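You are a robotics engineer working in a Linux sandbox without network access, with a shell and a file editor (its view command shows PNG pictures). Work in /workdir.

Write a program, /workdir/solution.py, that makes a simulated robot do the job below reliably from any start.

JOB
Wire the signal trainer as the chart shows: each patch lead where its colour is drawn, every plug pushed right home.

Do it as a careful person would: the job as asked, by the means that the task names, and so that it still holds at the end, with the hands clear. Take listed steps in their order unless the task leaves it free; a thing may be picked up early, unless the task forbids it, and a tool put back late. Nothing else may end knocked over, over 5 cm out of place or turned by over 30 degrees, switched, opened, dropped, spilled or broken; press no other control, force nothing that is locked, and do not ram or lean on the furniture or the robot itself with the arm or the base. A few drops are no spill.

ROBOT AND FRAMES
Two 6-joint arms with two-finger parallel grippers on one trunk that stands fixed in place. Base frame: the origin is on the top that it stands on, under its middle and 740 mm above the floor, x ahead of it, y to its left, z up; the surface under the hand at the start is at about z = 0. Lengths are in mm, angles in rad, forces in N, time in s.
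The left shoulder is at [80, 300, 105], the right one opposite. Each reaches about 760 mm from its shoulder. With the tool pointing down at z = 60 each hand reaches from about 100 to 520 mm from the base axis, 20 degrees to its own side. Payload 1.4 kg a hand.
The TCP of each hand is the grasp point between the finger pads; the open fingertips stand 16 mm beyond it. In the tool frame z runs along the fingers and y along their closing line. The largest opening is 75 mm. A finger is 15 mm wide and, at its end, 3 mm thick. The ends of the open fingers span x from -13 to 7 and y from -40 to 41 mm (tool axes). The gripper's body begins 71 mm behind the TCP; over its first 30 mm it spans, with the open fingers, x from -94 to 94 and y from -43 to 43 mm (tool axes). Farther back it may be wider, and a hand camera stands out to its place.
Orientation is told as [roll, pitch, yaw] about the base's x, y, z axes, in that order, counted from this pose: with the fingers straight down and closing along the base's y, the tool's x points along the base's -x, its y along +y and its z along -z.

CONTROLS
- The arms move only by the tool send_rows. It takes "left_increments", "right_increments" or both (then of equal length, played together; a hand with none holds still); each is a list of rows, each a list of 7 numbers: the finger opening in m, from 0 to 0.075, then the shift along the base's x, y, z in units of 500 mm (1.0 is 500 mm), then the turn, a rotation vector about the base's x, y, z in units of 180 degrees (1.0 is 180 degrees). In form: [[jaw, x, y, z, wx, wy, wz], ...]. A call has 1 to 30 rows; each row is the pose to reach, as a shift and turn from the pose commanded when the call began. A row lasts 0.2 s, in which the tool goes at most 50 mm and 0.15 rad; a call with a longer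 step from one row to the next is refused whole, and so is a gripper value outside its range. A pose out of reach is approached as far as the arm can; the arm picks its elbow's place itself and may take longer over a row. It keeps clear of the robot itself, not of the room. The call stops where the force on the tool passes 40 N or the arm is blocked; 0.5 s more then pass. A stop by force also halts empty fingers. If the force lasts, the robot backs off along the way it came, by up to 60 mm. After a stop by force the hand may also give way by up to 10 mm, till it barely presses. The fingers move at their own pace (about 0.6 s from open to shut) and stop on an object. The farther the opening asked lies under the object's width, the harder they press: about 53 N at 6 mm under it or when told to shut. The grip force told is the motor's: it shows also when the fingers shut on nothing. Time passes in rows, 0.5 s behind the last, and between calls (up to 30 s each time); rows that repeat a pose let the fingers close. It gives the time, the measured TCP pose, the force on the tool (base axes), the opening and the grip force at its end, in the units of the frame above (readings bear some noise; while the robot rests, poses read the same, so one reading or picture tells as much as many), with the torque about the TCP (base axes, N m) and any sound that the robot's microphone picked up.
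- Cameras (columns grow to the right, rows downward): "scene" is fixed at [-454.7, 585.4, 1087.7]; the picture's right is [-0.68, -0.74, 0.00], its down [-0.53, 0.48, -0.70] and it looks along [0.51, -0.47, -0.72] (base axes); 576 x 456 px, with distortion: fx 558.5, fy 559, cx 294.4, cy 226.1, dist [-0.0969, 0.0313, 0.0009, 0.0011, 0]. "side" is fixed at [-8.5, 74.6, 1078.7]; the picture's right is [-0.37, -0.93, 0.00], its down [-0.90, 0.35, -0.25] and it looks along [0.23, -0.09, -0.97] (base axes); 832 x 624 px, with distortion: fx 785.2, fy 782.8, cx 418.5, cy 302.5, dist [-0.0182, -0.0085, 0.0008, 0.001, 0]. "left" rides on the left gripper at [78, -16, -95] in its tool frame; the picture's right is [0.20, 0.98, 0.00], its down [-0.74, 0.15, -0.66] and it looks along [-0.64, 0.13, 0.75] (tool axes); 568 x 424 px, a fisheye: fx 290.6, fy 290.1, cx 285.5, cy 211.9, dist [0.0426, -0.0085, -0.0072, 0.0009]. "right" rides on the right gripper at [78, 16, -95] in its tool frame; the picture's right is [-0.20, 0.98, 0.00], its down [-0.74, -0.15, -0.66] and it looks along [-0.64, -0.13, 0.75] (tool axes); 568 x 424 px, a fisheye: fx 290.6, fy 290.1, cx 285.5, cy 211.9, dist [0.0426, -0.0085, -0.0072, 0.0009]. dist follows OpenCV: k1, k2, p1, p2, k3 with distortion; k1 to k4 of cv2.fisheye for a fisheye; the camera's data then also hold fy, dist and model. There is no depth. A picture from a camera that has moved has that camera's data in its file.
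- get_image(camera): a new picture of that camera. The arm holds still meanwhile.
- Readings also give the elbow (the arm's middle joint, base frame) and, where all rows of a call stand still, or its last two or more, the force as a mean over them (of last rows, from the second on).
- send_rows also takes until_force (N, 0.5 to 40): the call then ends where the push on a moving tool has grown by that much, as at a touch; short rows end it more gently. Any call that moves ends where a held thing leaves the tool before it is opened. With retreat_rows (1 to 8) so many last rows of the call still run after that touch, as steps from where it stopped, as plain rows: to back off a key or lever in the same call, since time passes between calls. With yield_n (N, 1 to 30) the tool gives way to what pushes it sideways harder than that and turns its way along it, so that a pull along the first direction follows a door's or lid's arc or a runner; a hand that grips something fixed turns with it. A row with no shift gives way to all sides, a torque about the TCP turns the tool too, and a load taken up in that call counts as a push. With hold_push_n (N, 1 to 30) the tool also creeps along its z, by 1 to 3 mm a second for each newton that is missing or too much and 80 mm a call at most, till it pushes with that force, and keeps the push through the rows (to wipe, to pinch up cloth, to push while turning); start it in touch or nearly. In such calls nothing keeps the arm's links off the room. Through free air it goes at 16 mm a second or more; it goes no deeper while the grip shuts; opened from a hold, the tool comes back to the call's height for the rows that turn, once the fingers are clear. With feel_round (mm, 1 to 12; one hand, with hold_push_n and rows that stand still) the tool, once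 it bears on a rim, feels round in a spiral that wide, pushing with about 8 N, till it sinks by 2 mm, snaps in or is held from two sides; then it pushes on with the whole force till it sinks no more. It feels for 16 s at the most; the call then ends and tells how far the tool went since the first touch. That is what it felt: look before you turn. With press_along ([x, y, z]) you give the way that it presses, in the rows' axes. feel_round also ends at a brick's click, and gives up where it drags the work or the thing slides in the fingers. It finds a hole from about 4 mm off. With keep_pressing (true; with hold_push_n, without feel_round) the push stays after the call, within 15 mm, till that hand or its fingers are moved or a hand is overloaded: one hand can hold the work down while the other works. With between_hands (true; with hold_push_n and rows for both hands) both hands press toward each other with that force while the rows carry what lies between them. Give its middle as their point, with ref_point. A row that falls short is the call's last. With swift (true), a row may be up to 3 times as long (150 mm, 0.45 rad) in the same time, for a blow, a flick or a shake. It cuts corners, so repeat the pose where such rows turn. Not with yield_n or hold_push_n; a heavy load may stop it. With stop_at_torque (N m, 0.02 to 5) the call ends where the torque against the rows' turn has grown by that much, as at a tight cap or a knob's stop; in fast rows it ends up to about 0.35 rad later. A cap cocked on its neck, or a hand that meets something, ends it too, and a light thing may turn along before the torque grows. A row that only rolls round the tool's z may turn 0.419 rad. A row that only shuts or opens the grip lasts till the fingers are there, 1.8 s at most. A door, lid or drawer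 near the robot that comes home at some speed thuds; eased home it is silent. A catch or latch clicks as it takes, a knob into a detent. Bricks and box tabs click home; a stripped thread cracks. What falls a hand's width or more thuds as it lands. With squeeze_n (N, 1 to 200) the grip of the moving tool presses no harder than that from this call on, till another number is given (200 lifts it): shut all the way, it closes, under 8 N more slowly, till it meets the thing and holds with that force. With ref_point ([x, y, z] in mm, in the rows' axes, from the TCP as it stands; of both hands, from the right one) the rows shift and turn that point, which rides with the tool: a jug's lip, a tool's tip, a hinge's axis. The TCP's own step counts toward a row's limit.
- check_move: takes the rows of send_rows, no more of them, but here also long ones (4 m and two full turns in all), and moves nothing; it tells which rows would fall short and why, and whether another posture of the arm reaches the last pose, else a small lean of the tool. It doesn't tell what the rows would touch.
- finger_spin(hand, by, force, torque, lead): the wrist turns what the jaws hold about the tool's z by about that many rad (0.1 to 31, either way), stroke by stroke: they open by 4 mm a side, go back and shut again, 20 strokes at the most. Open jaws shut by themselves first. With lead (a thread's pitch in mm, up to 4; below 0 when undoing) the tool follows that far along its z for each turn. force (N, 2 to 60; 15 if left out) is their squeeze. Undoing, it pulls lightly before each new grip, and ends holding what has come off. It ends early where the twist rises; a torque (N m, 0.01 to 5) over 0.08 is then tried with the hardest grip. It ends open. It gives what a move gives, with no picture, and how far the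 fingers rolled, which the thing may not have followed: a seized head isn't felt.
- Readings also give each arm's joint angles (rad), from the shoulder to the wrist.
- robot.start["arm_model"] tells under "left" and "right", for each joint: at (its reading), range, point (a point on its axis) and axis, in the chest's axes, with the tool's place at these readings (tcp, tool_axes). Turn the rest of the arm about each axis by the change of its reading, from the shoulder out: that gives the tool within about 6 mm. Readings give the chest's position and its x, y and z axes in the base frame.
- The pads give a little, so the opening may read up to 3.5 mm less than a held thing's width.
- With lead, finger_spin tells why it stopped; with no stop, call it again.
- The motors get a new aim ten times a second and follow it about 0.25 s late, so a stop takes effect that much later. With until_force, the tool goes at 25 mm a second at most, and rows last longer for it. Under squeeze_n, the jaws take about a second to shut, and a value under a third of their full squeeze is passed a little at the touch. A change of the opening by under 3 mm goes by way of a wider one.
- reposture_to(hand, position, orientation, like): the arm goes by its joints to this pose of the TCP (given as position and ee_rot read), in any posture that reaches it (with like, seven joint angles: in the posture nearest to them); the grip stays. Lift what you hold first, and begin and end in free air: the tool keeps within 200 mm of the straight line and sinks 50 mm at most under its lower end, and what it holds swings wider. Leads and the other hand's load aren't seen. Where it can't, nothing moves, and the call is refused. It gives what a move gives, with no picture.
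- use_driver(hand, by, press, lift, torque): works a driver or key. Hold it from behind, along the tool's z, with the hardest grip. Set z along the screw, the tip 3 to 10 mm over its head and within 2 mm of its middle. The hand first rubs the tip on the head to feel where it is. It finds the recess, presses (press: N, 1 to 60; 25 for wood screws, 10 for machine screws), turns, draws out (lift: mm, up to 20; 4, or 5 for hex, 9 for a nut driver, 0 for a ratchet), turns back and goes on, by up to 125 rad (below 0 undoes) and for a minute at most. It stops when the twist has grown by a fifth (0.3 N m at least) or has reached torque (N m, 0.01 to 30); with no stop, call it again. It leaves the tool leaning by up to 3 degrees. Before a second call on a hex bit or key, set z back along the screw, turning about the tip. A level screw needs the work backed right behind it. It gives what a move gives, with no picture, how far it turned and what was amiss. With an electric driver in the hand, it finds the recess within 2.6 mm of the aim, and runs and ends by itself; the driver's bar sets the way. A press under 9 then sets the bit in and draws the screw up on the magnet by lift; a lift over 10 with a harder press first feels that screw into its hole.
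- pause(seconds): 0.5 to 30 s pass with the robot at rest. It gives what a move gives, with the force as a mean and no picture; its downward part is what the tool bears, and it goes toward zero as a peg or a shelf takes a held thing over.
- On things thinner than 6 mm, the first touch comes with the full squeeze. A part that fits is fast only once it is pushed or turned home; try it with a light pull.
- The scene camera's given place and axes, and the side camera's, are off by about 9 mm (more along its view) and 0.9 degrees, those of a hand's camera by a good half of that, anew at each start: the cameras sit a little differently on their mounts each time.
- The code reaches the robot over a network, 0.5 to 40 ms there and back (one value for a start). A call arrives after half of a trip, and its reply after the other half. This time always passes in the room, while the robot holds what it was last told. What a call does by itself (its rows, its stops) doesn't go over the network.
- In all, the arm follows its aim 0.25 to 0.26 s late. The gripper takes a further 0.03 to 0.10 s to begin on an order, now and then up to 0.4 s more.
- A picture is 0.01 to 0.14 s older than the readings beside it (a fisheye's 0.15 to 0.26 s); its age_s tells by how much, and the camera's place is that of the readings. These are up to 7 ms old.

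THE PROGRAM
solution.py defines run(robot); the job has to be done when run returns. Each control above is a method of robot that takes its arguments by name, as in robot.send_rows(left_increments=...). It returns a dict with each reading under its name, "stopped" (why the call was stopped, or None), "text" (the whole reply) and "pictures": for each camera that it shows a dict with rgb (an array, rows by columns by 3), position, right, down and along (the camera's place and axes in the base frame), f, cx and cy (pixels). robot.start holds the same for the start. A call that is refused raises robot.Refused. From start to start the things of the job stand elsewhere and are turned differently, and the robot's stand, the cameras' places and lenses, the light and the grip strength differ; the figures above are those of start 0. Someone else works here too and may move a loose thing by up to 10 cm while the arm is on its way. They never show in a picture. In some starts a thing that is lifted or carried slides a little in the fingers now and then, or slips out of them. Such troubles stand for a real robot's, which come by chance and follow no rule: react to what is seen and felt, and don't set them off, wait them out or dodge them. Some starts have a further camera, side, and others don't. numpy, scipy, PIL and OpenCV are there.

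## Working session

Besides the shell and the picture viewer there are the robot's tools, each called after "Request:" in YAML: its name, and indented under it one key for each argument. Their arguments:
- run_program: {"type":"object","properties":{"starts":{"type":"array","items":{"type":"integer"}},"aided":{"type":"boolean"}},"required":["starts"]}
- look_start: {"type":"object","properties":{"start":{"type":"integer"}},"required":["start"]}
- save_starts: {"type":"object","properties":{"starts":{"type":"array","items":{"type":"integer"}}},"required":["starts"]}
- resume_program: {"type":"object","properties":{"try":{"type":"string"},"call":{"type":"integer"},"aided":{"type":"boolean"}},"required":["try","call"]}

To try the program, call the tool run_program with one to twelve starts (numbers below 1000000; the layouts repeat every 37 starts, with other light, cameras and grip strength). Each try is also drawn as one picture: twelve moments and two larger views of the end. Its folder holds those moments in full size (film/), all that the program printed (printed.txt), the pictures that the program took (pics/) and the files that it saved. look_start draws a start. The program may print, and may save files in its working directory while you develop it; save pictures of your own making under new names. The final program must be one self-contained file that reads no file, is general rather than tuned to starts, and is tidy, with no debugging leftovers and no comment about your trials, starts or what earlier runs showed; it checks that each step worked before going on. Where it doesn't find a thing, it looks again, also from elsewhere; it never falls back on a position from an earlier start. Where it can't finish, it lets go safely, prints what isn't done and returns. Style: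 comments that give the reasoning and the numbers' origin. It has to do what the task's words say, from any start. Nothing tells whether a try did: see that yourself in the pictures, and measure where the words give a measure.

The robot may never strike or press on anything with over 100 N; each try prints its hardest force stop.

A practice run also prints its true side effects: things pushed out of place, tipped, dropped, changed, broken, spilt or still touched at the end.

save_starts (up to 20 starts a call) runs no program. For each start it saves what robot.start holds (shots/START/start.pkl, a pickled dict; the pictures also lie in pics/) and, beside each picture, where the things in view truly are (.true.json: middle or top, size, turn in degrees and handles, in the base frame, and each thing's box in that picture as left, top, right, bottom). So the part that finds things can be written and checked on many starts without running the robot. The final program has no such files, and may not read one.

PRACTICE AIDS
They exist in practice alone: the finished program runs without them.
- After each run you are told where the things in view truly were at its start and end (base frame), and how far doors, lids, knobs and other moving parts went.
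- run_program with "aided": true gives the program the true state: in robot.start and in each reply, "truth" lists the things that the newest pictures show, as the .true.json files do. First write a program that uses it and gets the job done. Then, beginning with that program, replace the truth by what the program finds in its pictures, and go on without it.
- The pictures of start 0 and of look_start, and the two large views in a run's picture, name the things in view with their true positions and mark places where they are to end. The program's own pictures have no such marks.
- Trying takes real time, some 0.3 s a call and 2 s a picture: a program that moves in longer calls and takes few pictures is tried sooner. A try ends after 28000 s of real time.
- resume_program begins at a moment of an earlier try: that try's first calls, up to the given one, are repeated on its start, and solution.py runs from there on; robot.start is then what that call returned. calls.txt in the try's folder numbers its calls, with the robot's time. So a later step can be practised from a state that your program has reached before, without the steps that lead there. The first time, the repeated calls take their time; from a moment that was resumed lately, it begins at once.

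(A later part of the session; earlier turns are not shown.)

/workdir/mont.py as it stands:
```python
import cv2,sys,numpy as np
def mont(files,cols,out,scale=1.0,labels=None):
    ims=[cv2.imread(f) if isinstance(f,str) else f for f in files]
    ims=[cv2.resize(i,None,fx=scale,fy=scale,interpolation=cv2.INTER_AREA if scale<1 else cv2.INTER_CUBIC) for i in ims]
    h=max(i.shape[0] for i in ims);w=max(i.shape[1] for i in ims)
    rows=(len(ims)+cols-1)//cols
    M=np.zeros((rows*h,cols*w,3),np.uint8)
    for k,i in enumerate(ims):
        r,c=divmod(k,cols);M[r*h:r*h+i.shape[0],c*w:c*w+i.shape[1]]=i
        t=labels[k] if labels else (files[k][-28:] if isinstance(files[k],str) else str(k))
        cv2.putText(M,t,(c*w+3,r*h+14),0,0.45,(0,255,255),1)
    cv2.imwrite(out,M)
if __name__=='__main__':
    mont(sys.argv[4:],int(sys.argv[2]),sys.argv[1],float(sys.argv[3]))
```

```bash
cd /workdir && cat src/b_arm.py; cat src/d_plug.py
```

```text
# ---------------------------------------------------------------- one arm

STIFFNESS = np.array([80., 80., 80., 10., 10., 10.])        # of the joint servos, N m/rad
PLAY = np.array([9., 15., 15., 14., 14., 12.]) * 1e-3       # friction torque over stiffness, rad
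# What is calibrated, as (usual value, spread): joint zeros (rad), sag under weight (rad/N m),
# backlash of the gears (rad), the camera's shift (mm) and turn (rad) on its mount, and the
# lean of the arm's base (rad).
USUAL, SPREAD = np.array(
    [(0, .015), (0, .01), (0, .01), (0, .035), (0, .035), (0, .035)]
    + [(0, 1e-9), (.0005, .001), (.0005, .001), (.004, .004), (0, .003), (0, 1e-9)]
    + [(.0025, .002), (.0005, .001), (.0005, .001), (.0005, .001), (.001, .002), (.001, .002)]
    + [(0, 5)] * 3 + [(0, .007)] * 3 + [(0, .006)] * 2).T


class Arm:
    """Moves one arm in calibrated coordinates.

    A joint stays put until its aim is PLAY ahead of it, so every aim is given that lead in
    the direction in which the joint has to go. `lag` is the aim's present lead.
    """

    def __init__(self, robot, hand):
        self.robot, self.hand = robot, hand
        self.kin = Kinematics(robot.start, hand)
        self.errors = USUAL.copy()
        self.lag = np.zeros(6)
        self.jaw = robot.start[hand + '_width']
        self.white = np.ones(3)
        self.held = self.tether = None  # the grip on the plug in hand, and its cable
        self.sounds = ''
        self.pops = 0                   # plugs that were heard to leave their sockets
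        self.mount = View(robot.start['pictures'][hand]).within(*self.read_pose(robot.start))
        self.note(robot.start)

    def read_pose(self, reply):
        return (np.array(reply[self.hand + '_position'], float),
                Rotation.from_euler('xyz', reply[self.hand + '_ee_rot']).as_matrix() @ DOWN)

    def note(self, reply):
        self.reply = reply
        heard = str(reply.get('heard') or '')
        self.sounds += heard
        self.pops += 'pop' in heard
        self.q = self.kin.inverse(*self.read_pose(reply))
        self.width = reply[self.hand + '_width']
        self.force = np.array(reply[self.hand + '_force'])
        self.squeeze = reply[self.hand + '_finger_force']

    def bend(self, q, lag=0., errors=None):
        """True joint angles less the motors' angles."""
        errors = self.errors if errors is None else errors
        return errors[:6] + errors[6:12] * self.kin.gravity(q) - errors[12:18] * np.clip(lag / PLAY, -1, 1)

    def place(self, q, lag=0., errors=None):
        """Where the tool truly is at the motor angles q."""
        errors = self.errors if errors is None else errors
        p, R = self.kin.forward(q + self.bend(q, lag, errors))
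        lean = exp_rot(np.r_[errors[24:], 0])
        return (p - self.kin.base) @ lean.T + self.kin.base, lean @ R

    @property
    def pose(self):
        return self.place(self.q, self.lag)

    def solve(self, p, R, lag=0.):
        lean = exp_rot(np.r_[self.errors[24:], 0])
        q = self.kin.inverse((p - self.kin.base) @ lean + self.kin.base, lean.T @ R)
        return q - self.bend(q - self.errors[:6], lag)

    def reach(self, p, R):
        """Motor angles for these places of the TCP. High up or far out the arm cannot keep the tool's
        tilt, which then gives way about the fingertips, no more than it must."""
        axis = np.cross(heading(bearing(p - self.kin.base)), UP)
        q = self.solve(p[:, None], exp_rot(np.arange(0, 76, 3)[:, None] * DEG * axis[:, None]) @ R[..., None, :, :])
        margin = np.minimum(self.kin.range[3, 1] - q[..., 3], q[..., 2] - self.kin.range[2, 0])
        return self.kin.limited(q[np.arange(len(p)), np.minimum(margin, .04).argmax(1)])

    def camera(self, errors=None):
        """The camera's calibrated place in the tool frame."""
        errors = self.errors if errors is None else errors
        return self.mount.t + errors[18:21], exp_rot(errors[21:24]) @ self.mount.R

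    def view(self, picture, q, lag):
        (p, R), (t, M) = self.place(q, lag), self.camera()
        view = View(picture, p + R @ t, R @ M)
        view.arm, view.q, view.lag, view.width = self, q, lag, self.width
        return view

    def look(self):
        picture = self.robot.get_image(camera=self.hand)['pictures'][self.hand]
        return self.view(picture, self.q.copy(), self.lag.copy())

    def send(self, aims, hold=1, touching=False, **options):
        """Plays joint aims as rows; returns why the call was stopped, if it was."""
        before, aims = self.q, np.array([self.q + self.lag, *aims, *[aims[-1]] * hold])
        p, R = self.kin.forward(aims)
        rows = np.c_[np.full(len(aims) - 1, self.jaw / 1000), (p[1:] - p[0]) / 500,
                     log_rot(R[1:] @ R[0].T) / np.pi]
        self.note(self.robot.send_rows(**{self.hand + '_increments': rows.tolist()}, **options))
        self.aim, self.lag = aims[-1], aims[-1] - self.q
        beyond_reach = 'out of reach' in self.reply['text'] and abs(self.lag).max() > .1
        self.stopped = self.reply['stopped'] or ('out of reach' if beyond_reach else None)
        if self.tether:
            self.tether = self.tether.after(self.q[None] if self.stopped else aims)
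        if self.stopped:
            self.lag = np.zeros(6)          # a stop sets the aim to where the arm is
        elif not touching:
            # A joint that has travelled trails by its whole play, whatever was believed before.
            last = aims[-1] - aims[-2 - hold]
            travelled = (abs(self.q - before) > .02) & (abs(last) > .004)
            self.lag = np.where(travelled, PLAY * np.sign(last), np.clip(self.lag, -PLAY, PLAY))
        return self.stopped

    def held_back(self, bend):
        """Whether something bends the wrist by that many rad or pulls the hand aside, once it has settled."""
        aim = self.aim
        for attempt in range(2):
            strain = abs(aim - self.q) - PLAY
            if strain[3:].max() < bend and strain[:3].max() < .12 and norm(self.force[:2]) < 17:
                return False
            self.lag = aim - self.q
            if not attempt:
                self.send([aim], touching=True)
        return True

    def play(self, aims, step=35., hold=1, **options):
        """Sends aims in rows of at most `step` mm and 0.11 rad, in as many calls as it takes."""
        for _ in range(12):
            rows, last = [], self.q + self.lag
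            for aim in aims:
                p, R = self.kin.forward(np.linspace(last, aim, 9))
                n = int(8 * max(norm(np.diff(p, axis=0)).max() / step,
                                norm(log_rot(R[1:] @ inv(R[:-1]))).max() / .11)) + 1
                rows += list(np.linspace(last, aim, n + 1)[1:])
                last = aim
            if len(rows) + hold <= 30:
                return self.send(rows, hold=hold, **options)
            if self.send(rows[:25], hold=0, **options):
                return self.stopped
            aims = rows[25:]
        return 'the arm does not follow'

    def follow(self, path, **options):
        """Takes the joints through the given motor angles."""
        q, lag, aims = self.q, self.lag, []
        for goal in path:
            moves = abs(goal - q) > .0015
            q, lag = np.where(moves, goal, q), np.where(moves, PLAY * np.sign(goal - q), lag)
            aims.append(q + lag)
        return self.play(aims, **options)

    def straight(self, p, R=None, pitch=12.):
        """Motor angles along the straight way to a pose."""
        p0, R0 = self.pose
        w = np.zeros(3) if R is None else log_rot(R @ R0.T)
        part = np.linspace(0, 1, int(max(norm(p - p0) / pitch, norm(w) / .09)) + 2)[1:, None]
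        return self.solve(p0 + part * (p - p0), exp_rot(part * w) @ R0, self.lag)

    def glide(self, p, R=None, **options):
        return self.follow(self.straight(p, R), **options)

    def pushing(self, p, R, force, point):
        """The aim at which the soft joints hold a pose while the tool's `point` exerts `force`."""
        q = self.solve(p, R)
        return q + self.kin.jacobian(q, point).T @ force / STIFFNESS

    def grip(self, opening, **options):
        self.jaw = opening
        return self.send([self.q + self.lag], hold=0, touching=True, **options)

    def align(self, point, goal):
        """Turns the wrist until the shoulder alone can lower the tool's `point` onto `goal`.

        The large joints stick and slip by 2 to 4 mm at the tool, the wrist by less than 1 mm if it
        always comes slowly from the same side. Returns the joints' remaining changes.
        """
        wrist, used = np.array([0, 0, 0, 1, 1, 0]), [1, 3, 4]
        for attempt in range(6):
            (p, R), change = self.pose, np.zeros(6)
            change[used] = np.linalg.solve(self.kin.jacobian(self.q, point)[:, used] * 1e3, goal - p - R @ point)
            if attempt == 5 or attempt and norm(change * wrist) < .003:
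                return change
            lead = self.lag if attempt else np.where(wrist, PLAY, self.lag)
            aim = self.q + lead + change * wrist
            self.send([aim - back * wrist for back in (.06, .06, .04, .025, .018, .012, .008, .004, 0)], touching=True)


# ---------------------------------------------------------------- seeing plugs

# A plug's frame lies in the middle of its square body, x toward the pin's tip.
HALF_BODY = np.array([13., 6., 6.])
ROUNDING = 1.5
TIP = 30.
# Shares of red, green and blue under white balance, and how far from them a pixel may lie.
HUES = {'red': ((.66, .18, .16), .36), 'yellow': ((.485, .40, .115), .26),
        'blue': ((.175, .29, .535), .22), 'green': ((.215, .49, .295), .16),
        'white': ((.333, .333, .333), .055), 'black': ((.333, .333, .333), .15)}
BRIGHT, GREYS = ('red', 'yellow', 'blue', 'green'), ('black', 'white')
TABLE_HUE = np.array([.30, .366, .334])


def smooth(image, sigma):
    return cv2.GaussianBlur(image, (0, 0), sigma)


def ramp(x, zero, one):
    return np.clip((x - zero) / (one - zero), 0, 1)


def colour_layers(view, colour, floor=0.):
    """Layers: how well a pixel fits a lead's colour, then its shade and two hue measures."""
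    rgb = smooth(view.rgb.astype(np.float32), .6) / view.arm.white.astype(np.float32) + 1.5
    hue, shade = rgb / rgb.sum(-1, keepdims=True), np.log(rgb.mean(-1))
    centre, reach = HUES[colour]
    fits = ramp(norm(hue - centre), reach, .3 * reach)
    if colour in GREYS:
        # Shade is judged against the table nearby, which evens out shadows and exposure.
        table = (norm(hue - TABLE_HUE) < .022)[::4, ::4].astype(np.float32)
        usual = (shade[::4, ::4] * table).sum() / table.sum() if table.sum() > 200 else np.percentile(shade, 85) - .5
        level = (smooth(shade[::4, ::4] * table, 5) + .02 * usual) / (smooth(table, 5) + .02)
        above = shade - cv2.resize(level, shade.shape[::-1])
        if colour == 'white':
            fits = fits * ramp(above, -.25, .2)
            if floor:                   # lying on the white panel, it only shows against its own shadow
                fits = fits * ramp(shade - smooth(shade * fits, 20) / (smooth(fits, 20) + 1e-4), -.06, .06)
        else:                           # a deep shadow is as dark as the plug, but it is still green
            grey = ramp(hue[..., 1], TABLE_HUE[1], 1 / 3)
            fits = fits * ramp(above, 0, -.4) * ramp(grey - .55 * above, .6, 1.05)
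    return np.dstack([fits, shade / .4, (hue[..., 1] - hue[..., 0]) / .066,
                      (hue[..., 1] - hue[..., 2]) / .1]).astype(np.float32)


def all_layers(view):
    return {colour: colour_layers(view, colour) for colour in HUES}


class Clutter:
    """Tells for points of the table or the panel how plainly a lead covers them in all of some views."""

    def __init__(self, bench, views):
        self.bench, self.maps = bench, []
        for view in views:
            fits = np.array([colour_layers(view, colour)[..., 0] for colour in HUES]) * view.sight
            self.maps.append((view, np.dstack([fits.max(0), fits[:4].max(0)])))     # the panel is white and black

    def __call__(self, points):
        floor = self.bench.floor(points)
        points = points * [1, 1, 0] + (floor[..., None] + 6) * UP
        covered = np.min([ramp(sample(fits, view.project(points)), .3, .7) for view, fits in self.maps], 0)
        return np.where(floor > 0, covered[..., 1], covered[..., 0])


def plug_axes(x):
    """x: middle (3), bearing of the pin, its dip, roll about it."""
    return turn(2, x[..., 3]) @ turn(1, x[..., 4]) @ turn(0, x[..., 5])


def plug_fit(view, layers, middle, axes, blur, shows=lambda points: 1.):
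    """(support, length) of the outlines of plugs at many poses: support / length is 1 at best.

    The outline of the body and the sleeve behind it must part the lead's colour from other
    colours; the bare pin must differ from what lies beside it and beyond its tip. Only what
    `shows` past the fingers counts.
    """
    ray = unit(middle - view.t)[:, None]
    edges = inv(axes)
    across = np.cross(ray, edges)
    seen, across = norm(across), unit(across)
    corner = (np.sign(across @ axes) * (1 - np.eye(3)) * (HALF_BODY - ROUNDING)) @ edges + ROUNDING * across
    which = [0] * 5 + [1, 1, 2, 2]
    along = edges[:, which] * np.array([-10, -5, 0, 5, 10, -3.3, 3.3, -3.3, 3.3])[:, None]
    axis, side = edges[:, :1], across[:, :1]
    along = np.concatenate([along, axis * np.array([-16., -19.5, -25.])[:, None]], 1)
    rim = np.concatenate([corner[:, which], side * np.array([3.7, 2.8, 1.8])[:, None]], 1)
    out = across[:, which + [0] * 3]
    depth = np.minimum(blur, np.r_[[9.] * 9, 3.7, 2.8, 1.8])[:, None]
    points = middle[:, None] + np.array([[along + s * (rim + d * out) for s in (1, -1)] for d in (-depth, blur)])
    inside, outside = sample(layers, view.project(points))[..., 0]
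    weight = seen[:, which + [0] * 3] * np.r_[[5.] * 9, 3, 3, 3] * shows(points[0]) * np.ones_like(inside)
    support, length = ((inside - outside) * weight).sum((0, 2)), weight.sum((0, 2))

    onward = np.cross(side, ray)
    pin = axis * np.array([19., 22.5, 26., TIP - 1])[:, None]
    pin[:, 3:] -= onward * (blur - .6)
    beyond = axis * (TIP - 1) + onward * (blur + 1)
    points = np.concatenate([pin - .7 * side, pin + .7 * side, pin - (2.5 + blur) * side,
                             pin + (2.5 + blur) * side, beyond], 1)
    f = sample(layers, view.project(middle[:, None] + points))[..., 1:]
    f, beyond = f[:, :16].reshape(-1, 4, 4, 3), f[:, 16]

    def differs(a, b):
        return np.tanh(norm(a - b))
    stands_out = (np.minimum(differs(f[:, :2], f[:, 2:3]), differs(f[:, :2], f[:, 3:])).mean(1)
                  * ramp(norm(f[:, :2, :, 1:]).mean(1), 2., 1.))
    ends = np.minimum(differs(beyond, f[:, 2, 3]), differs(beyond, f[:, 3, 3]))
    # Seen from behind, the body hides the pin's root, or all of it.
    clear = (np.array([19., 22.5, 26., TIP - 1]) - HALF_BODY[0]) * seen[:, :1] - 6 * (ray * axis).sum(-1)
    weight = np.array([6., 6., 6., 12.]) * ramp(clear, 0, 1.5) * shows(middle[:, None] + pin)
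    return support + (stands_out * weight).sum(1) - ends * weight[:, 3], length + weight.sum(1)


def reversed_by(view, layers, middle, axis):
    """0 to 1: how much more plainly a cable runs on from the plug's tip than from its rear."""
    ray = unit(middle - view.t)
    side = unit(np.cross(ray, axis))
    angle = np.arange(-60, 61, 10)[:, None, None] * DEG
    along, across = (np.cos(a) * np.cross(side, ray) + np.sin(a) * side for a in (angle, angle + np.pi / 2))
    line = TIP * axis + along * np.array([4., 8, 12, 16])[:, None]
    on, left, right = (sample(layers, view.project(middle + np.array([line + d * across, -line - d * across])))[..., 0]
                       for d in (0, 4, -4))
    tip, rear = (on - np.maximum(left, right)).mean(-1).max(-1)
    return np.clip(tip - rear, 0, 1)


def optimise(score, x, spread, rounds=14, size=240):
    """Cross-entropy search; score(population, blur) is asked with ever sharper outlines."""
    random = np.random.default_rng(0)
    shape = np.diag(spread)
    for blur in np.geomspace(2.5, .7, rounds):
        population = x + random.standard_normal((size, len(x))) @ shape
        best = population[np.argsort(-score(population, blur))[:size // 8]]
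        cov = .7 * (best - x).T @ (best - x) / len(best) + .3 * shape.T @ shape
        x, shape = best.mean(0), np.linalg.cholesky(cov + 1e-12 * np.eye(len(x))).T
    return x


def resting_height(x):
    """Height of a plug's middle over the surface on which its body or its pin rests."""
    down = plug_axes(x)[..., 2, :]
    return np.maximum(abs(down) @ (HALF_BODY - ROUNDING) + ROUNDING, 2 - (TIP - 1) * down[..., 0])


def fit_plug(sights, x, floor, freedom):
    """Refines a plug's pose x in (view, layers) pairs; returns it and its worst fit in them.

    With `freedom` near 0 the plug lies flat at the height `floor`; at 1 its cable may have
    tipped it up, rolled it or lifted it off.
    """
    def fits(population, blur):
        return np.array([plug_fit(v, layers, population[:, :3], plug_axes(population), blur)
                         for v, layers in sights])

    def score(population, blur):
        support, length = np.swapaxes(fits(population, blur), 0, 1)
        lifted = population[:, 2] - floor - resting_height(population)
        return ((support - .3 * length).sum(0) - 4 * np.log1p((lifted / 2) ** 2) - 3 * np.minimum(lifted + 2, 0) ** 2
                - 2 * ((population[:, 4:] / freedom / [.3, .45]) ** 2).sum(1))
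    best = optimise(score, x, [2.5, 2.5, 1 + 2 * freedom, .2, .2 * freedom, .3 * freedom], rounds=16)
    support, length = fits(best[None], 1.5)[..., 0].T
    backward = np.mean([reversed_by(*sight, best[:3], plug_axes(best)[:, 0]) for sight in sights])
    return best, (support / length).min() - .35 * backward


def plug_candidates(view, layers, middles):
    """The few poses, at these middles and of any heading, that best fit a flat plug."""
    i, angle = combos(np.arange(len(middles)), np.arange(24) * np.pi / 12)
    poses = np.c_[middles[i], angle, np.zeros((len(i), 2))]
    fits = np.concatenate([np.divide(*plug_fit(view, layers, part[:, :3], plug_axes(part), 2.5))
                           for part in np.array_split(poses, len(poses) // 4000 + 1)])
    chosen = []
    while len(chosen) < 8 and fits.max() > .25:
        chosen.append(poses[fits.argmax()])
        fits[(norm(poses[:, :3] - chosen[-1][:3]) < 14) & (np.cos(angle - chosen[-1][3]) > 0)] = 0
    return chosen


# How far a plug may stand proud of its socket (mm), and how it may be turned in it.
RISES, TWISTS = np.arange(-1, 7.1, .25), np.arange(0, 90, 5) * DEG
COLLAR_HEIGHT = 1.3
PROUD = 1.4                         # a plug that is home measures up to 1 mm, one on a cable 1.8 to 3.5


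def seat_fit(view, layers, socket, colour):
    """How plainly a plug's lower edge shows over the socket's collar, for each twist and rise.

    The view is told in the trainer's frame, with the layers of all colours. Whatever its colour,
    the collar is darker than the plug, in whose shadow it lies. From 28 to 55 degrees above the
    panel, this tells the rise to 0.5 mm; other views count for nothing.
    """
    others = [layers[c][..., 0] for c in BRIGHT if c != colour and c[0] != COLLARS[socket]]
    layers = np.dstack([layers[colour][..., :2], (1 - np.max(others, 0)) * view.sight])
    ray = unit(SOCKETS[socket] - view.t)
    face = (TWISTS[:, None] + np.arange(4) * np.pi / 2)[:, None, :, None]
    out, along = heading(face), heading(face + np.pi / 2)
    below = unit(np.cross(along, ray))
    below *= np.sign((below * (out - UP)).sum(-1, keepdims=True))
    edge = (SOCKETS[socket] + (6 - ROUNDING) * out + np.linspace(-3.6, 3.6, 7)[:, None] * along + ROUNDING * below
            + (COLLAR_HEIGHT + ROUNDING + RISES)[:, None, None, None] * UP)
    below = below * max(.6, 1.2 * norm(SOCKETS[socket] - view.t) / view.focal[0])
    body, inside, outside = (sample(layers, view.project(p)) for p in (edge + 4 * UP, edge - below, edge + below))
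    weight = ramp(-out @ unit(ray * [1, 1, 0]), .3, 1) * body[..., 0] * outside[..., 2]
    telling = ramp(abs(np.arcsin(-ray[2]) - 41 * DEG), 18 * DEG, 12 * DEG) * (norm(SOCKETS[socket] - view.t) < 280)
    return (np.tanh(np.maximum(inside - outside, 0)[..., 1]) * weight).mean(-1).sum(-1) * telling


def foot_cables(view, layers, socket, colour):
    """Whether a cable shows, and whether it would, for each bright colour and point round a plug's foot.

    An arch may cross such a point in one view, but only a cable that lies there does so in all.
    """
    ring = SOCKETS[socket] + 8.5 * heading(np.arange(24) * np.pi / 12) + 2.5 * UP
    along = np.arange(-10, 50, 1.5)[:, None]
    line = ring + along[..., None] * unit(view.t - ring) - SOCKETS[socket]
    in_plug = (norm(line[..., :2]) < np.where(line[..., 2] < 30, 8.3, 4)) & (line[..., 2] > -.5) & (line[..., 2] < 40)
    hidden, backed = (in_plug & (along > 0)).any(0), (in_plug & (along <= 0)).any(0)
    uv = view.project(ring)
    covers = np.array([ramp(sample(layers[c], uv)[..., 0], .15, .6) for c in BRIGHT])
    alike = np.array([[c == colour or c[0] == COLLARS[socket]] for c in BRIGHT])
    telling = (~hidden & ~(backed & alike) & ((covers.max(0) < .5) | (covers > .5))
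               & (sample(view.sight, uv) > 0) & (norm(view.t - SOCKETS[socket]) < 300))
    return np.array([covers * telling, telling])


def standing(view, layers, socket):
    """How plainly a plug stands in a socket: over 0.7 in a free view, under 0.5 if the socket is bare."""
    heights = np.array([[0, 2, 4], [16, 20, 24]])       # at its foot and at its head
    points = SOCKETS[socket] + heights[..., None, None] * UP + 3 * heading(np.arange(6) * np.pi / 3)
    return sample(layers, view.project(points))[..., 0].mean((1, 2)).min()


def seat_of(fit, twist):
    """(plainness, twist, rise) of the best fit; a plug seldom turns from the twist it was left at."""
    fit = fit * (.7 + .3 * np.cos(4 * (TWISTS - twist)))[:, None]
    i, j = np.unravel_index(fit.argmax(), fit.shape)
    return fit[i, j], TWISTS[i], RISES[j]
```

```bash
cd /workdir && for s in 152 28 30; do echo == $s; cat runs/047_start$s/printed.txt | head -75 | cut -c1-150; done; cat src/c_panel.py | sed -n 1,178p
```

```text
== 152
   60 s  the chart shows red: 24 V to SENSOR +; yellow: OUT 1 to MOTOR +; blue: COM 1 to MOTOR -; green: IN 2 to SENSOR -; white: OUT 3 to LAMP +; bla
   83 s  taking a green plug for SENSOR - with the right hand
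  134 s  the green plug is in SENSOR -
  152 s  taking a green plug for IN 2 with the right hand
  227 s  the plug has snapped in but stands proud
  233 s  sweeping the socket clear
  287 s  the green plug is in IN 2
  302 s  taking a yellow plug for MOTOR + with the right hand
  352 s  the yellow plug is in MOTOR +
  367 s  taking a yellow plug for OUT 1 with the right hand
  419 s  the yellow plug is in OUT 1
  438 s  taking a red plug for SENSOR + with the right hand
  510 s  the red plug is in SENSOR +
  550 s  taking a red plug for 24 V with the right hand
  652 s  sweeping the socket clear
  702 s  the red plug is in 24 V
  715 s  taking a blue plug for MOTOR - with the right hand
  763 s  the blue plug is in MOTOR -
  779 s  taking a blue plug for COM 1 with the right hand
  842 s  the blue plug is in COM 1
  861 s  taking a black plug for COM 2 with the right hand
  907 s  the black plug is in COM 2
  926 s  taking a black plug for LAMP - with the right hand
  984 s  black lead: the plug did not turn upright
 1024 s  taking a black plug for LAMP - with the right hand
 1117 s  the black plug is in LAMP -
 1129 s  taking a white plug for LAMP + with the right hand
 1177 s  the white plug is in LAMP +
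 1196 s  taking a white plug for OUT 3 with the right hand
 1251 s  the white plug is in OUT 3
 1255 s  examining the plugs
 1348 s  the plug in IN 2 stands proud; seating it anew
 1365 s  sweeping the socket clear
 1396 s  the green plug is in IN 2
 1399 s  examining the plugs
 1416 s  all leads are plugged in as the chart shows
== 28
  114 s  the chart shows red: 24 V to SENSOR +; yellow: OUT 1 to MOTOR +; blue: COM 1 to MOTOR -; green: IN 2 to SENSOR -; white: OUT 3 to LAMP +; bla
  137 s  taking a green plug for SENSOR - with the right hand
  149 s  green lead: the plug was not gripped by its body
  174 s  taking a green plug for SENSOR - with the right hand
  260 s  the green plug is in SENSOR -
  451 s  laying a hemmed-in green plug in the open
  480 s  taking a green plug for IN 2 with the right hand
  558 s  the green plug is in IN 2
  589 s  taking a red plug for 24 V with the left hand
  636 s  the red plug is in 24 V
  653 s  taking a red plug for SENSOR + with the left hand
  726 s  the red plug is in SENSOR +
  742 s  taking a yellow plug for MOTOR + with the left hand
  800 s  the yellow plug is in MOTOR +
  817 s  taking a yellow plug for OUT 1 with the left hand
  898 s  the yellow plug is in OUT 1
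  915 s  taking a blue plug for MOTOR - with the left hand
  988 s  the blue plug is in MOTOR -
 1019 s  laying a hemmed-in blue plug in the open
 1066 s  taking a blue plug for COM 1 with the left hand
 1123 s  the blue plug is in COM 1
 1148 s  taking a black plug for COM 2 with the right hand
 1195 s  the black plug is in COM 2
 1246 s  taking a black plug for LAMP - with the left hand
 1351 s  sweeping the socket clear
 1386 s  the black plug is in LAMP -
 1410 s  taking a white plug for OUT 3 with the right hand
 1474 s  the white plug is in OUT 3
 1501 s  taking a white plug for LAMP + with the right hand
 1541 s  the right hand is caught
 1543 s  white lead: the right arm was held up on its way
 1593 s  taking a white plug for LAMP + with the right hand
 1644 s  the white plug is in LAMP +
 1647 s  examining the plugs
 1780 s  the plug in OUT 3 stands proud; seating it anew
 1798 s  sweeping the socket clear
 1878 s  sweeping the socket clear
 1910 s  the white plug is in OUT 3
 1913 s  examining the plugs
 2020 s  white lead: no loose white plug was found
 2042 s  laying the white lead out anew
 2063 s  the right hand is caught and has pulled a plug out
 2064 s  white lead: the right arm was held up on its way
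 2256 s  taking a white plug for LAMP + with the right hand
 2281 s  white lead: the plug slipped from the fingers
 2290 s  the right hand is caught
 2401 s  taking a white plug for OUT 3 with the right hand
 2408 s  white lead: the plug was not gripped by its sides
 2518 s  taking a white plug for OUT 3 with the right hand
 2528 s  white lead: the plug was not gripped by its body
 2696 s  taking a white plug for OUT 3 with the right hand
 2706 s  white lead: the plug was not gripped by its sides
 2744 s  taking a white plug for OUT 3 with the right hand
 2810 s  the white plug is in OUT 3
 2816 s  the right hand is caught
 2916 s  the right hand is caught
 2936 s  white lead: no loose white plug was found
 2970 s  laying the white lead out anew
 3022 s  the white plug is in OUT 3
 3075 s  the right hand is caught
 3080 s  the right hand is caught
 3084 s  the right hand is caught
 3088 s  the right hand is caught
 3100 s  the right hand is caught
 3103 s  the right hand is caught
 3107 s  the right hand is caught
 3111 s  the right hand is caught
 3114 s  the right hand is caught
 3150 s  the right hand is caught
 3154 s  the right hand is caught
 3182 s  white lead: no loose white plug was found
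 3216 s  laying the white lead out anew
 3279 s  white lead: the plug gave way in the fingers
 3418 s  white lead: no loose white plug was found
 3524 s  white lead: no loose white plug was found
== 30
   96 s  the chart shows red: 24 V to SENSOR +; yellow: OUT 1 to MOTOR +; blue: COM 1 to MOTOR -; green: IN 2 to SENSOR -; white: OUT 3 to LAMP +; bla
  123 s  taking a green plug for SENSOR - with the right hand
  194 s  the green plug is in SENSOR -
  210 s  taking a green plug for IN 2 with the right hand
  270 s  the green plug is in IN 2
  292 s  taking a red plug for SENSOR + with the left hand
  356 s  the red plug is in SENSOR +
  498 s  taking a red plug for 24 V with the right hand
  552 s  the red plug is in 24 V
  574 s  taking a yellow plug for MOTOR + with the left hand
  604 s  the left hand is caught and has pulled a plug out
  607 s  yellow lead: the left arm was held up on its way
  688 s  taking a yellow plug for MOTOR + with the left hand
  740 s  the yellow plug is in MOTOR +
  765 s  taking a yellow plug for OUT 1 with the left hand
  817 s  the yellow plug is in OUT 1
  832 s  taking a blue plug for MOTOR - with the left hand
  882 s  the blue plug is in MOTOR -
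 1040 s  taking a blue plug for COM 1 with the right hand
 1099 s  the blue plug is in COM 1
 1113 s  taking a black plug for LAMP - with the right hand
 1184 s  the black plug is in LAMP -
 1204 s  taking a black plug for COM 2 with the right hand
 1261 s  the black plug is in COM 2
 1286 s  taking a white plug for LAMP + with the right hand
 1328 s  white lead: the plug does not show after turning it
 1366 s  taking a white plug for LAMP + with the right hand
 1439 s  the white plug is in LAMP +
 1458 s  taking a white plug for OUT 3 with the right hand
 1465 s  white lead: no clear way for the right arm
 1498 s  taking a white plug for OUT 3 with the right hand
 1565 s  the white plug is in OUT 3
 1592 s  taking a red plug for 24 V with the right hand
 1676 s  the red plug is in 24 V
 1679 s  examining the plugs
 1745 s  the plug in IN 2 stands proud; seating it anew
 1758 s  sweeping the socket clear
 1789 s  the green plug is in IN 2
 1792 s  the plug in 24 V stands proud; seating it anew
 1808 s  sweeping the socket clear
 1847 s  red lead: the plug turned in the fingers
 1853 s  the right hand is caught
 1858 s  the right hand is caught
 1869 s  the trainer stands 9 mm from where it was
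 1964 s  red lead: no loose red plug was found
 1995 s  laying the red lead out anew
 2015 s  the left hand is caught
 2016 s  red lead: the left arm was held up on its way
 2021 s  the left hand is caught
 2058 s  taking a red plug for 24 V with the left hand
 2152 s  sweeping the socket clear
 2248 s  sweeping the socket clear
 2290 s  the red plug is in 24 V
 2406 s  red lead: no loose red plug was found
 2443 s  laying the red lead out anew
 2467 s  the left hand is caught
 2469 s  red lead: the left arm was held up on its way
 2473 s  the left hand is caught
 2523 s  taking a red plug for 24 V with the left hand
 2635 s  the red plug is in 24 V
 2793 s  laying a hemmed-in red plug in the open
 2962 s  red lead: no loose red plug was found
 2993 s  laying the red lead out anew
 3014 s  the right hand is caught
 3015 s  red lead: the right arm was held up on its way
 3020 s  the right hand is caught
 3064 s  taking a red plug for 24 V with the right hand
 3080 s  red lead: the plug was not gripped by its sides
 3112 s  taking a red plug for 24 V with the right hand
 3186 s  red lead: the plug did not turn upright
 3218 s  laying a hemmed-in red plug in the open
 3254 s  the right hand is caught
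 3308 s  taking a red plug for 24 V with the left hand
 3388 s  sweeping the socket clear
 3441 s  sweeping the socket clear


# ---------------------------------------------------------------- the trainer's panel

# The trainer's frame stands on the table under the middle of the controller's row of sockets,
# x toward the chart, y to the left. Its sizes were measured with the calibrated hand cameras.
TOP = 51.
CASE = np.array([[-129., -143.5, 0.], [38.5, 143.5, TOP]])
MIDDLE = np.r_[CASE.mean(0)[:2], TOP]
SOCKETS = np.array([[0, 122.5 - 35 * i, TOP] for i in range(8)]
                   + [[-66.9, y, TOP] for y in (114, 76, 19, -19, -76, -114)])
LABELS = ['24 V', 'IN 1', 'IN 2', 'OUT 1', 'OUT 2', 'OUT 3', 'COM 1', 'COM 2',
          'MOTOR +', 'MOTOR -', 'SENSOR +', 'SENSOR -', 'LAMP +', 'LAMP -']
KNOBS = np.array([[-100., 95.], [-100., 0.], [-100., -95.]])    # motor, sensor and lamp, 25 mm high
COLLARS = 'rggyyykkrkrkrk'
COLLAR_RADIUS = 7.1
# How a collar darkens the white panel, as a direction in log RGB.
COLLAR_TINTS = {'r': (.13, .7, .7), 'g': (.72, .36, .6), 'y': (.02, .2, .98), 'k': (.58, .58, .58)}


def collar_maps(plan, step):
    """For each collar colour, how much each spot of a plan view looks like such a socket."""
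    plan = np.log(plan.astype(np.float32) + 12)
    n = int(13 / step) + 1
    x, y = np.mgrid[-n:n + 1, -n:n + 1] * step
    r, contrast = np.hypot(x, y), []
    for k in range(6):
        sector = np.cos(np.arctan2(y, x) - k * np.pi / 3) > .8
        inner, outer = sector & (r > 2.9) & (r < 6.7), sector & (r > 9.3) & (r < 12.5)
        contrast.append(cv2.filter2D(plan, -1, outer / outer.sum() - inner / inner.sum()))
    contrast = np.array(contrast)
    all_round = np.clip(np.sort(contrast[..., 2], 0)[:3].mean(0) / .45, 0, 1)
    tint = unit(np.median(contrast, 0))
    return {k: (all_round * np.clip(1 - norm(tint - v) / .55, 0, 1)).astype(np.float32)
            for k, v in COLLAR_TINTS.items()}


def search_panel(view, area, step, yaws):
    """Best (score, x, y, yaw) of the socket pattern within area = (x0, x1, y0, y1)."""
    spots = grid(*area, step, TOP)
    maps = {k: cv2.dilate(m, np.ones((int(6 / step),) * 2))
            for k, m in collar_maps(sample(view.rgb, view.project(spots)), step).items()}
    best = (0., 0., 0., 0.)
    for yaw in yaws:
        shifts = np.round(SOCKETS @ turn(2, yaw).T / step).astype(int)
        total = sum(np.roll(maps[k], -s[:2], (0, 1)) for s, k in zip(shifts, COLLARS))
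        i = np.unravel_index(cv2.blur(total, (3, 3)).argmax(), total.shape)
        best = max(best, (total[i], *spots[i][:2], yaw))
    return best


def across(vectors, runs):
    return vectors - (vectors * runs).sum(-1, keepdims=True) * runs


def resect(view, points, pixels, scale, shift=25., twist=.08, guess=None, runs=0.):
    """The view moved so that the points fall on the pixels; errors over `scale` px count less.

    For a point on a line, `runs` gives the line's direction in the picture, in which it is free.
    """
    def moved(x):
        return view.at(view.t + x[:3] * shift, exp_rot(x[3:] * twist) @ view.R)

    def misfit(x):
        e = across(moved(x).project(points) - pixels, runs)
        size = norm(e)[:, None] / scale + 1e-9
        return np.r_[(e * np.sqrt(np.log1p(size * size)) / size).ravel() * 2 / scale, x]
    guess = guess or view
    return moved(least_squares(misfit, np.r_[(guess.t - view.t) / shift, log_rot(guess.R @ view.R.T) / twist]).x)


def collar_centres(view, span):
    """Pixels of the collars whose rims are found within `span` mm of where `view` expects them."""
    out = heading(np.arange(32) * np.pi / 16)
    radii = COLLAR_RADIUS + np.arange(-span - 1, span + 1.01, .25)
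    blue = sample(view.rgb[..., 2].astype(np.float32),
                  view.project(SOCKETS[:, None, None] + out[:, None] * radii[:, None]))
    slope = 4 * ndimage.gaussian_filter1d(np.log(blue + 40), 1.6, order=1, mode='nearest')[..., 4:-4]
    peak = slope.argmax(2)
    inner = np.clip(peak, 1, slope.shape[2] - 2)
    a, b, c = (np.take_along_axis(slope, (inner + j)[..., None], 2)[..., 0] for j in (-1, 0, 1))
    rim = radii[4:-4][inner] + .25 * np.clip(.5 * (a - c) / (a - 2 * b + c - 1e-9), -1, 1) - COLLAR_RADIUS
    model, found = out + UP, {}
    for i, seen in enumerate((peak == inner) & (b > .1)):
        weight = seen * 1.
        for scale in (1.5, 1, .6, .4, .3):
            x = np.linalg.lstsq(np.vstack([model * weight[:, None], UP]), np.r_[rim[i] * weight, 0], rcond=None)[0]
            weight = seen / (1 + ((rim[i] - model @ x) / scale) ** 2)
        if (seen & (abs(rim[i] - model @ x) < .4)).sum() >= 20 and abs(x[2]) < .9:
            found[i] = view.project(SOCKETS[i] + x * [1, 1, 0])
    return found


def find_collars(view, reach):
    """Socket numbers and pixels, from a view (in the trainer's frame) up to `reach` mm off."""
    score, x, y, yaw = search_panel(view, (-100 - reach, 30 + reach, -150 - reach, 150 + reach), 1.,
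                                    np.arange(-8, 8.1, 2) * DEG)
    if score < 2:
        return {}
    view = view.within(vec(x, y, 0), turn(2, yaw))
    spots = grid(-95, 30, -150, 150, 1., TOP)
    maps, found = collar_maps(sample(view.rgb, view.project(spots)), 1.), {}
    for i, k in enumerate(COLLARS):
        near = maps[k] * (norm(spots - SOCKETS[i]) < 12)
        if near.max() > .25:
            found[i] = view.project(spots[near > .9 * near.max()].mean(0))
    for scale, span in ((4., 3), (.7, 2)):
        if len(found) >= 4:
            view = resect(view, SOCKETS[list(found)], np.array(list(found.values())), scale)
            found = collar_centres(view, span)
    return {i: uv for i, uv in found.items() if norm(view.project(SOCKETS[i]) - uv) < 1.}


class Print:
    """The panel's lettering as the cameras saw it while bare: a landmark once plugs hide the collars."""
    STEP, HALF = .5, 18                 # mm per pixel; pixels from a patch's middle to its edge

    def __init__(self, views):
        self.spots = grid(CASE[0, 0] - 15, CASE[1, 0] + 15, CASE[0, 1] - 15, CASE[1, 1] + 15, self.STEP, TOP)
        self.ink = np.ma.median(np.ma.stack([self.plan(view) for view in views]), 0).filled(0).astype(np.float32)
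        flat = ((norm(self.spots[..., None, :2] - KNOBS).min(-1) > 24)
                & (box_distance(self.spots * [1, 1, .5], *CASE) < -9))
        corners = cv2.goodFeaturesToTrack(self.ink, 110, .02, 15, mask=flat.astype(np.uint8), blockSize=15)
        # Marks are (row, column, direction of the line that they lie on, if any).
        self.marks = [(i, j, 0 * UP) for j, i in corners[:, 0].astype(int)]
        slopes = [ndimage.uniform_filter(slope ** 2, 2 * self.HALF) for slope in np.gradient(self.ink)]
        for axis in (0, 1):
            line = (flat & (slopes[axis] < .2 * slopes[1 - axis]) & (self.ink < -.05)
                    & (self.ink == ndimage.minimum_filter1d(self.ink, 9, 1 - axis)))
            self.marks += [(*at, np.eye(3)[axis]) for at in np.argwhere(line) if at[axis] % self.HALF == 0]

    def plan(self, view, spots=None):
        uv = view.project(self.spots if spots is None else spots)
        shade = np.log(sample(view.rgb.min(-1).astype(np.float32), uv) + 25)
        seen = (sample(view.sight, uv) > .9).astype(np.float32)
        return np.ma.array(smooth(shade, .8) - smooth(shade * seen, 10) / (smooth(seen, 10) + 1e-6), mask=seen == 0)

    def matches(self, view, reach, lines):
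        """Points of the print, the pixels at which they show within `reach` mm of the expected,
        and how their lines run there."""
        plan, found = self.plan(view).filled(0).astype(np.float32), []
        a, b = self.HALF, self.HALF + int(reach / self.STEP)
        for i, j, run in self.marks:
            window = plan[i - b:i + b + 1, j - b:j + b + 1]
            score = cv2.matchTemplate(window, self.ink[i - a:i + a + 1, j - a:j + a + 1], cv2.TM_CCOEFF_NORMED)
            score -= (np.tensordot(run[:2], np.indices(score.shape) - b + a, 1) / 20) ** 2
            u, v = np.unravel_index(score.argmax(), score.shape)
            if score[u, v] > .75 and 0 < min(u, v) and max(u, v) < len(score) - 1 and (lines or not run.any()):
                low, high = score[[u - 1, u], [v, v - 1]], score[[u + 1, u], [v, v + 1]]
                peak = [u, v] + .5 * (low - high) / (low + high - 2 * score[u, v] - 1e-9)
                shown = view.project(self.spots[i, j] + vec(*(peak - b + a) * self.STEP, 0) + np.outer([0, 1], run))
                found.append(np.r_[self.spots[i, j], shown[0], unit(shown[1] - shown[0])])
        return np.split(np.reshape(found, (-1, 7)), [3, 5], 1)

    def search(self, view, reach=120):
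        """The view moved over the panel, by up to `reach` mm and 24 degrees, to where the print fits best."""
        def coarse(plan):
            plan = np.clip(plan, -.4, .1).astype(np.float32)
            return cv2.resize(plan, None, fx=.25, fy=.25, interpolation=cv2.INTER_AREA)
        low, high = self.spots[0, 0] - reach, self.spots[-1, -1] + reach
        plan = coarse(self.plan(view, grid(low[0], high[0], low[1], high[1], self.STEP, TOP)).filled(0))
        ink, fits, step = coarse(self.ink), [], 4 * self.STEP
        for yaw in np.arange(-24, 24.1, 1.5) * DEG:
            spots = grid(low[0], high[0], low[1], high[1], step) @ turn(2, yaw).T
            score = cv2.matchTemplate(sample(plan, (spots - low)[..., 1::-1] / step), ink - ink.mean(), cv2.TM_CCORR)
            fits.append((score.max(), yaw, np.unravel_index(score.argmax(), score.shape)))
        _, yaw, shift = max(fits)
        return view.within(turn(2, yaw) @ vec(*np.multiply(shift, step) - reach, 0), turn(2, yaw))

    def register(self, view):
        """A view (in the trainer's frame) moved to where it truly was, or None if too little shows."""
        moved = view
        for reach, scale in ((12, 2.), (3.5, .8), (2, .5)):
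            points, pixels, runs = self.matches(moved, reach, reach < 4)    # some lines lie only 7 mm apart
            if len(points) > 2:
                moved = resect(view, points, pixels, scale, 4., .015, moved, runs)
        fits, corner = norm(across(moved.project(points) - pixels, runs)) < 1, ~runs.any(1)
        return moved if (fits & corner).sum() >= max(6 - (fits & ~corner).sum() / 2, 2) else None
```

```bash
cd /workdir && ls -t *.py *.sh | head -50 | tr '\n' ' '; echo; cat pu.py; ls runs/047_start152 | head; ls runs/047_start152/pics | tail -30 | tr '\n' ' '; tail -5 runs/047_start152/calls.txt | cut -c1-200
```

```text
pu.py final_047.py solution.py t94.py dev.py build.py t93.py t92.py t91.py t90.py t89.py pg.py pf.py t88.py t85.py t87.py t86.py t84.py t83.py t82.py t81.py t80.py t79.py t78.py t77.py t76.py t75.py e2.py e1.py t74.py t73.py t72.py t71.py t70.py px.py t68.py t67.py t66.py t65.py pw.py t64.py pv.py t63.py t62.py pr.py t61.py t60.py e56.py t59.py pq.py 
import sys,glob,json,cv2,numpy as np
from mont import mont
def pics(run):
    T=[float(l.split()[1]) for l in open(f'/workdir/runs/{run}/calls.txt') if 'get_image' in l]
    F=sorted([f for f in glob.glob(f'/workdir/runs/{run}/pics/*.png') if '/000_' not in f],key=lambda f:int(f.split('/')[-1].split('_')[0]))
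    assert len(T)==len(F),(len(T),len(F)); return list(zip(T,F))
if __name__=='__main__':
    # usage: pu.py run cols scale t0 t1 [every]
    P=[(t,f) for t,f in pics(sys.argv[1]) if float(sys.argv[4])<=t<=float(sys.argv[5])][::int(sys.argv[6]) if len(sys.argv)>6 else 1]
    mont([cv2.imread(f)[:330,50:520].copy() for t,f in P],int(sys.argv[2]),'v/a.png',float(sys.argv[3]),labels=['%.0f %s'%(t,f.split('_')[-1][0]) for t,f in P]); print(len(P))
calls.txt
film
film.png
pics
printed.txt
solution.py
907_right.json 907_right.png 912_right.json 912_right.png 916_right.json 916_right.png 922_right.json 922_right.png 929_right.json 929_right.png 932_right.json 932_right.png 937_right.json 937_right.png 940_right.json 940_right.png 944_right.json 944_right.png 946_right.json 946_right.png 951_right.json 951_right.png 975_right.json 975_right.png 980_right.json 980_right.png 983_right.json 983_right.png 986_right.json 986_right.png 924 1408.5 s send_rows
925 1410.4 s send_rows
926 1410.4 s get_image
927 1413.0 s send_rows
928 1415.7 s send_rows
```

```bash
cd /workdir && cat t94.py | head -60; echo ------; cat t87.py | head -50; echo -----; grep -n "def upgrade" -A32 dev.py | head -60
```

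```text
from mock import *
for run,ck,st in (('046_start78',1040,4),('045_start41',924,4),('046_start49',1523,12),('046_start114',510,3)):
    cks=sorted(int(f.split('_')[-1][:-4]) for f in glob.glob(f'/workdir/runs/{run}/ck_*')); ck=max(c for c in cks if c<=ck)
    W,M=mocked(run,ck,st); b=W.bench; arm=W.workers[-1]; W.colour='white' if 12 in b.seated else 'black'
    W.examine=lambda s:[]; M.heard='snap'
    if not W.recent: W.look(arm)
    adv=W.advance
    def advance(a,path,hold=1):
        P=np.vstack([a.q,path]); Q=np.vstack([np.linspace(x,y,6) for x,y in zip(P,P[1:])])
        if a.place(P[-1])[0][2]>190: print('   to',b.local(a.place(P[-1])[0]),'radial min %.0f end %.0f'%(a.kin.plane(Q)[0].real[:,3].min(),a.kin.plane(P[-1])[0].real[3]),'room %.0f'%b.room(a,Q,12).min())
        return adv(a,path,hold)
    W.advance=advance; print(run,b.seated.keys())
    try: W.rehang(W.colour)
    except Setback as e: print(e)
------
from mock import *
d='/workdir/runs/045_start77'
ck=sorted(int(f.split('_')[-1][:-4]) for f in glob.glob(d+'/ck_*'))[-1]
R=[r for r in records(d) if r[1]=='view' and r[0] in (734,738,745,624,618,621)]
W,M=mocked('045_start77',ck,3); b=W.bench; W.colour='white'; arm=W.workers[-1]
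V=[unslim(r[2]) for r in R]
for r,v in zip(R,V): print(r[0],[show(W,f) for f in W.plugs_in(v,'white')])
F=W.plugs_in(V[-1],'white',V[-2]); print([show(W,f) for f in F])
W.seen['white']=F; t=time.time(); p=W.plan('white',1); print(p and (p.cost,p.grasp.cost),time.time()-t)
g=b.any_grasp(arm,F[0]); print(g.cost)
plug=Sighting(.8,np.r_[b.world(vec(-220,-100,6)),1.,0,0],True,0.,lambda p:np.zeros(p.shape[:-1]))
for a in np.arange(6):
    plug.pose[3]=a; W.seen['white']=[plug]; t=time.time(); p=W.plan('white',1); print(a,p and (round(p.cost,1),round(p.grasp.grip[3]/DEG)),round(time.time()-t,1))
    if p and a in(0,3):
        W.failures['white']=5*(a==0)
        try:
            W.hover(arm,plug,p.grasp); W.take(arm,plug,p.grasp); arm.tether=p.tether; print(W.pivot(arm,p.slant))
        except Setback as e: print(e)
        W.recover()
-----
169:def upgrade(W):
170-    b=W.bench
171-    if not hasattr(W,'tried'):
172-        W.tried=collections.defaultdict(list); W.tangled=set(); W.proud=None; W.taken=None; W.recent=collections.deque(maxlen=10); W.shaken=False
173-        b.twists={}; W.edges=[(vec(e[0],e[1],0),e[2]) for e in b.edges]; W.place_trainer(*b.t[:2],b.yaw)
174-        for a in W.arms: a.kin.range[2,0]=.6
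175-    if not hasattr(W,'unplugged'):
176-        W.unplugged=False
177-        for a in W.arms: a.pops=0
178-    if not hasattr(W,'wrung'): W.wrung={c:[0.] for c in HUES}; W.crossed={}; W.blocked=set()
179-    if not hasattr(W,'checked'): W.checked=set(); W.mended=collections.Counter()
180-    if isinstance(W.print.marks,np.ndarray):
181-        P=W.print; Q=Print.__new__(Print); Q.plan=lambda v:np.ma.array(P.ink); Print.__init__(Q,[0]); del Q.plan; W.print=Q
182-    return W
183-class _V:
184-    def ray(self, uv):
185-        flat = (np.asarray(uv, float) - self.centre) / self.focal
186-        if self.fisheye:
187-            angle = r = norm(flat)
188-            for _ in range(8):
189-                angle = r / np.polyval(np.r_[self.dist[3::-1], 1], np.minimum(angle, 1.25) ** 2)
190-            c = np.concatenate([unit(flat) * np.sin(angle)[..., None], np.cos(angle)[..., None]], -1)
191-        else:
192-            flat = cv2.undistortPoints(flat.reshape(-1, 1, 2), np.eye(3), self.dist).reshape(flat.shape)
193-            c = unit(vec(flat[..., 0], flat[..., 1], 1))
194-        return c @ self.R.T
195-
196-    def on_plane(self, uv, z):
197-        ray = self.ray(uv)
198-        return self.t + ray * (z - self.t[2]) / ray[..., 2:]
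199-View.ray=_V.ray; View.on_plane=_V.on_plane
```

```bash
cd /workdir && cat runs/047_start152/pics/986_right.json; echo; cat mock.py | head -80; sed -n 60,210p src/a_geom.py | grep -n "class View" -A62
```

```text
{"position": [292.6, -375.8, 234.0], "right": [-0.9846, 0.1745, -0.0134], "down": [0.0886, 0.563, 0.8217], "along": [0.1509, 0.8078, -0.5697], "f": 290.6, "cx": 285.5, "cy": 211.9, "fy": 290.1, "dist": [0.0426, -0.0085, -0.0072, 0.0009], "model": "fisheye", "age_s": 0.235}
from dev import *
import sys,tempfile
class Mock:
    class Refused(Exception): pass
    def __init__(s,W,start,pics):
        s.start=start; s.W=W; s.pics=pics; s.cmd={a.hand:a.kin.forward(a.q+a.lag) for a in W.arms}; s.q={a.hand:a.q.copy() for a in W.arms}; s.w={a.hand:24. for a in W.arms}; s.t=0; s.K={a.hand:a.kin for a in W.arms}; s.heard=''
    def reply(s):
        r=dict(stopped=None,text='',time=s.t,heard=s.heard)
        for h in s.q:
            p,R=s.K[h].forward(s.q[h]); r[h+'_position']=p; r[h+'_ee_rot']=Rotation.from_matrix(R@DOWN).as_euler('xyz'); r[h+'_width']=s.w[h]; r[h+'_force']=[0,0,0]; r[h+'_finger_force']=4
        return r
    def send_rows(s,**k):
        h='left' if 'left_increments' in k else 'right'; rows=np.array(k[h+'_increments']); p0,R0=s.cmd[h]; assert 1<=len(rows)<=30
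        lp,lR=p0,R0
        for r in rows:
            p,R=p0+500*r[1:4],exp_rot(r[4:]*np.pi)@R0; assert norm(p-lp)<50 and norm(log_rot(R@lR.T))<.15,(norm(p-lp),norm(log_rot(R@lR.T))); lp,lR=p,R
            a=s.K[h].inverse(p,R); s.q[h]=np.clip(s.q[h],a-PLAY,a+PLAY)
        s.cmd[h]=p,R; s.w[h]=r[0]*1e3 if r[0]>0 else 11.5; s.t+=.2*len(rows)+.5
        return s.reply()
    def get_image(s,camera):
        r=s.reply(); r['pictures']={camera:s.pics[camera]}; return r
def mocked(run,ck,start):
    W=load_ck(f'/workdir/runs/{run}/ck_{ck}.pkl'); st=pickle.load(open(f'/workdir/shots/{start}/start.pkl','rb'))
    pics=dict(st['pictures']); os.makedirs('/tmp/mock',exist_ok=True); os.chdir('/tmp/mock'); open('log.txt','w'); open('data.pkl','w')
    M=Mock(W,st,pics); W.robot=DBG.begin(M)
    for a in W.arms: a.robot=W.robot
    return W,M
97:class View:
98-    """A picture with its lens and its place; the columns of R are right, down and along."""
99-
100-    def __init__(self, picture, t=None, R=None):
101-        self.picture, self.rgb = picture, picture['rgb']
102-        self.t = np.array(picture['position'], float) if t is None else t
103-        self.R = R if R is not None else Rotation.from_matrix(
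104-            np.array([picture[k] for k in ('right', 'down', 'along')]).T).as_matrix()
105-        self.focal = np.array([picture['f'], picture.get('fy', picture['f'])])
106-        self.centre = np.array([picture['cx'], picture['cy']])
107-        self.dist = np.array(picture.get('dist', np.zeros(5)), float)
108-        self.fisheye = picture.get('model') == 'fisheye'
109-
110-    def at(self, t, R):
111-        view = copy.copy(self)
112-        view.t, view.R = t, R
113-        return view
114-
115-    def within(self, t, R):
116-        """The same view, told in the frame that stands at (t, R)."""
117-        return self.at(R.T @ (self.t - t), R.T @ self.R)
118-
119-    def lens(self, c):
120-        """Pixels of points in camera axes; points far outside the lens's field land off the picture."""
121-        x, y, z = c[..., 0], c[..., 1], c[..., 2]
122-        r = np.hypot(x, y) + 1e-9
123-        angle = np.arctan2(r, z)
124-        if self.fisheye:
125-            gain = angle * np.polyval(np.r_[self.dist[3::-1], 1], angle * angle) / r
126-            flat = np.where((angle < 1.25)[..., None], c[..., :2] * gain[..., None], 9)
127-        else:
128-            k1, k2, p1, p2, k3 = self.dist
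129-            x, y = x / np.maximum(z, 1), y / np.maximum(z, 1)
130-            r2 = x * x + y * y
131-            gain = 1 + r2 * (k1 + r2 * (k2 + r2 * k3))
132-            flat = np.where((angle < .85)[..., None],
133-                            vec(x * gain + 2 * p1 * x * y + p2 * (r2 + 2 * x * x),
134-                                y * gain + 2 * p2 * x * y + p1 * (r2 + 2 * y * y)), 9)
135-        return flat * self.focal + self.centre
136-
137-    def project(self, points):
138-        return self.lens((points - self.t) @ self.R)
139-
140-
141-def sample(image, uv):
142-    """Bilinear values of an image at any array of pixels; 0 outside."""
143-    flat = uv.reshape(-1, 2).astype(np.float32)
144-    n = len(flat)
145-    flat = np.pad(flat, ((0, -n % 1024), (0, 0))).reshape(-1, 1024, 2)
146-    values = cv2.remap(image, flat, None, cv2.INTER_LINEAR)
147-    return values.reshape((-1,) + image.shape[2:])[:n].reshape(uv.shape[:-1] + image.shape[2:])
148-
149-
150-def grid(x0, x1, y0, y1, step, z=0.):
151-    return vec(np.arange(x0, x1, step)[:, None], np.arange(y0, y1, step), z)
```

```bash
cd /workdir && python3 pu.py 047_start152 3 1.0 1340 1420
```

```text
7
```

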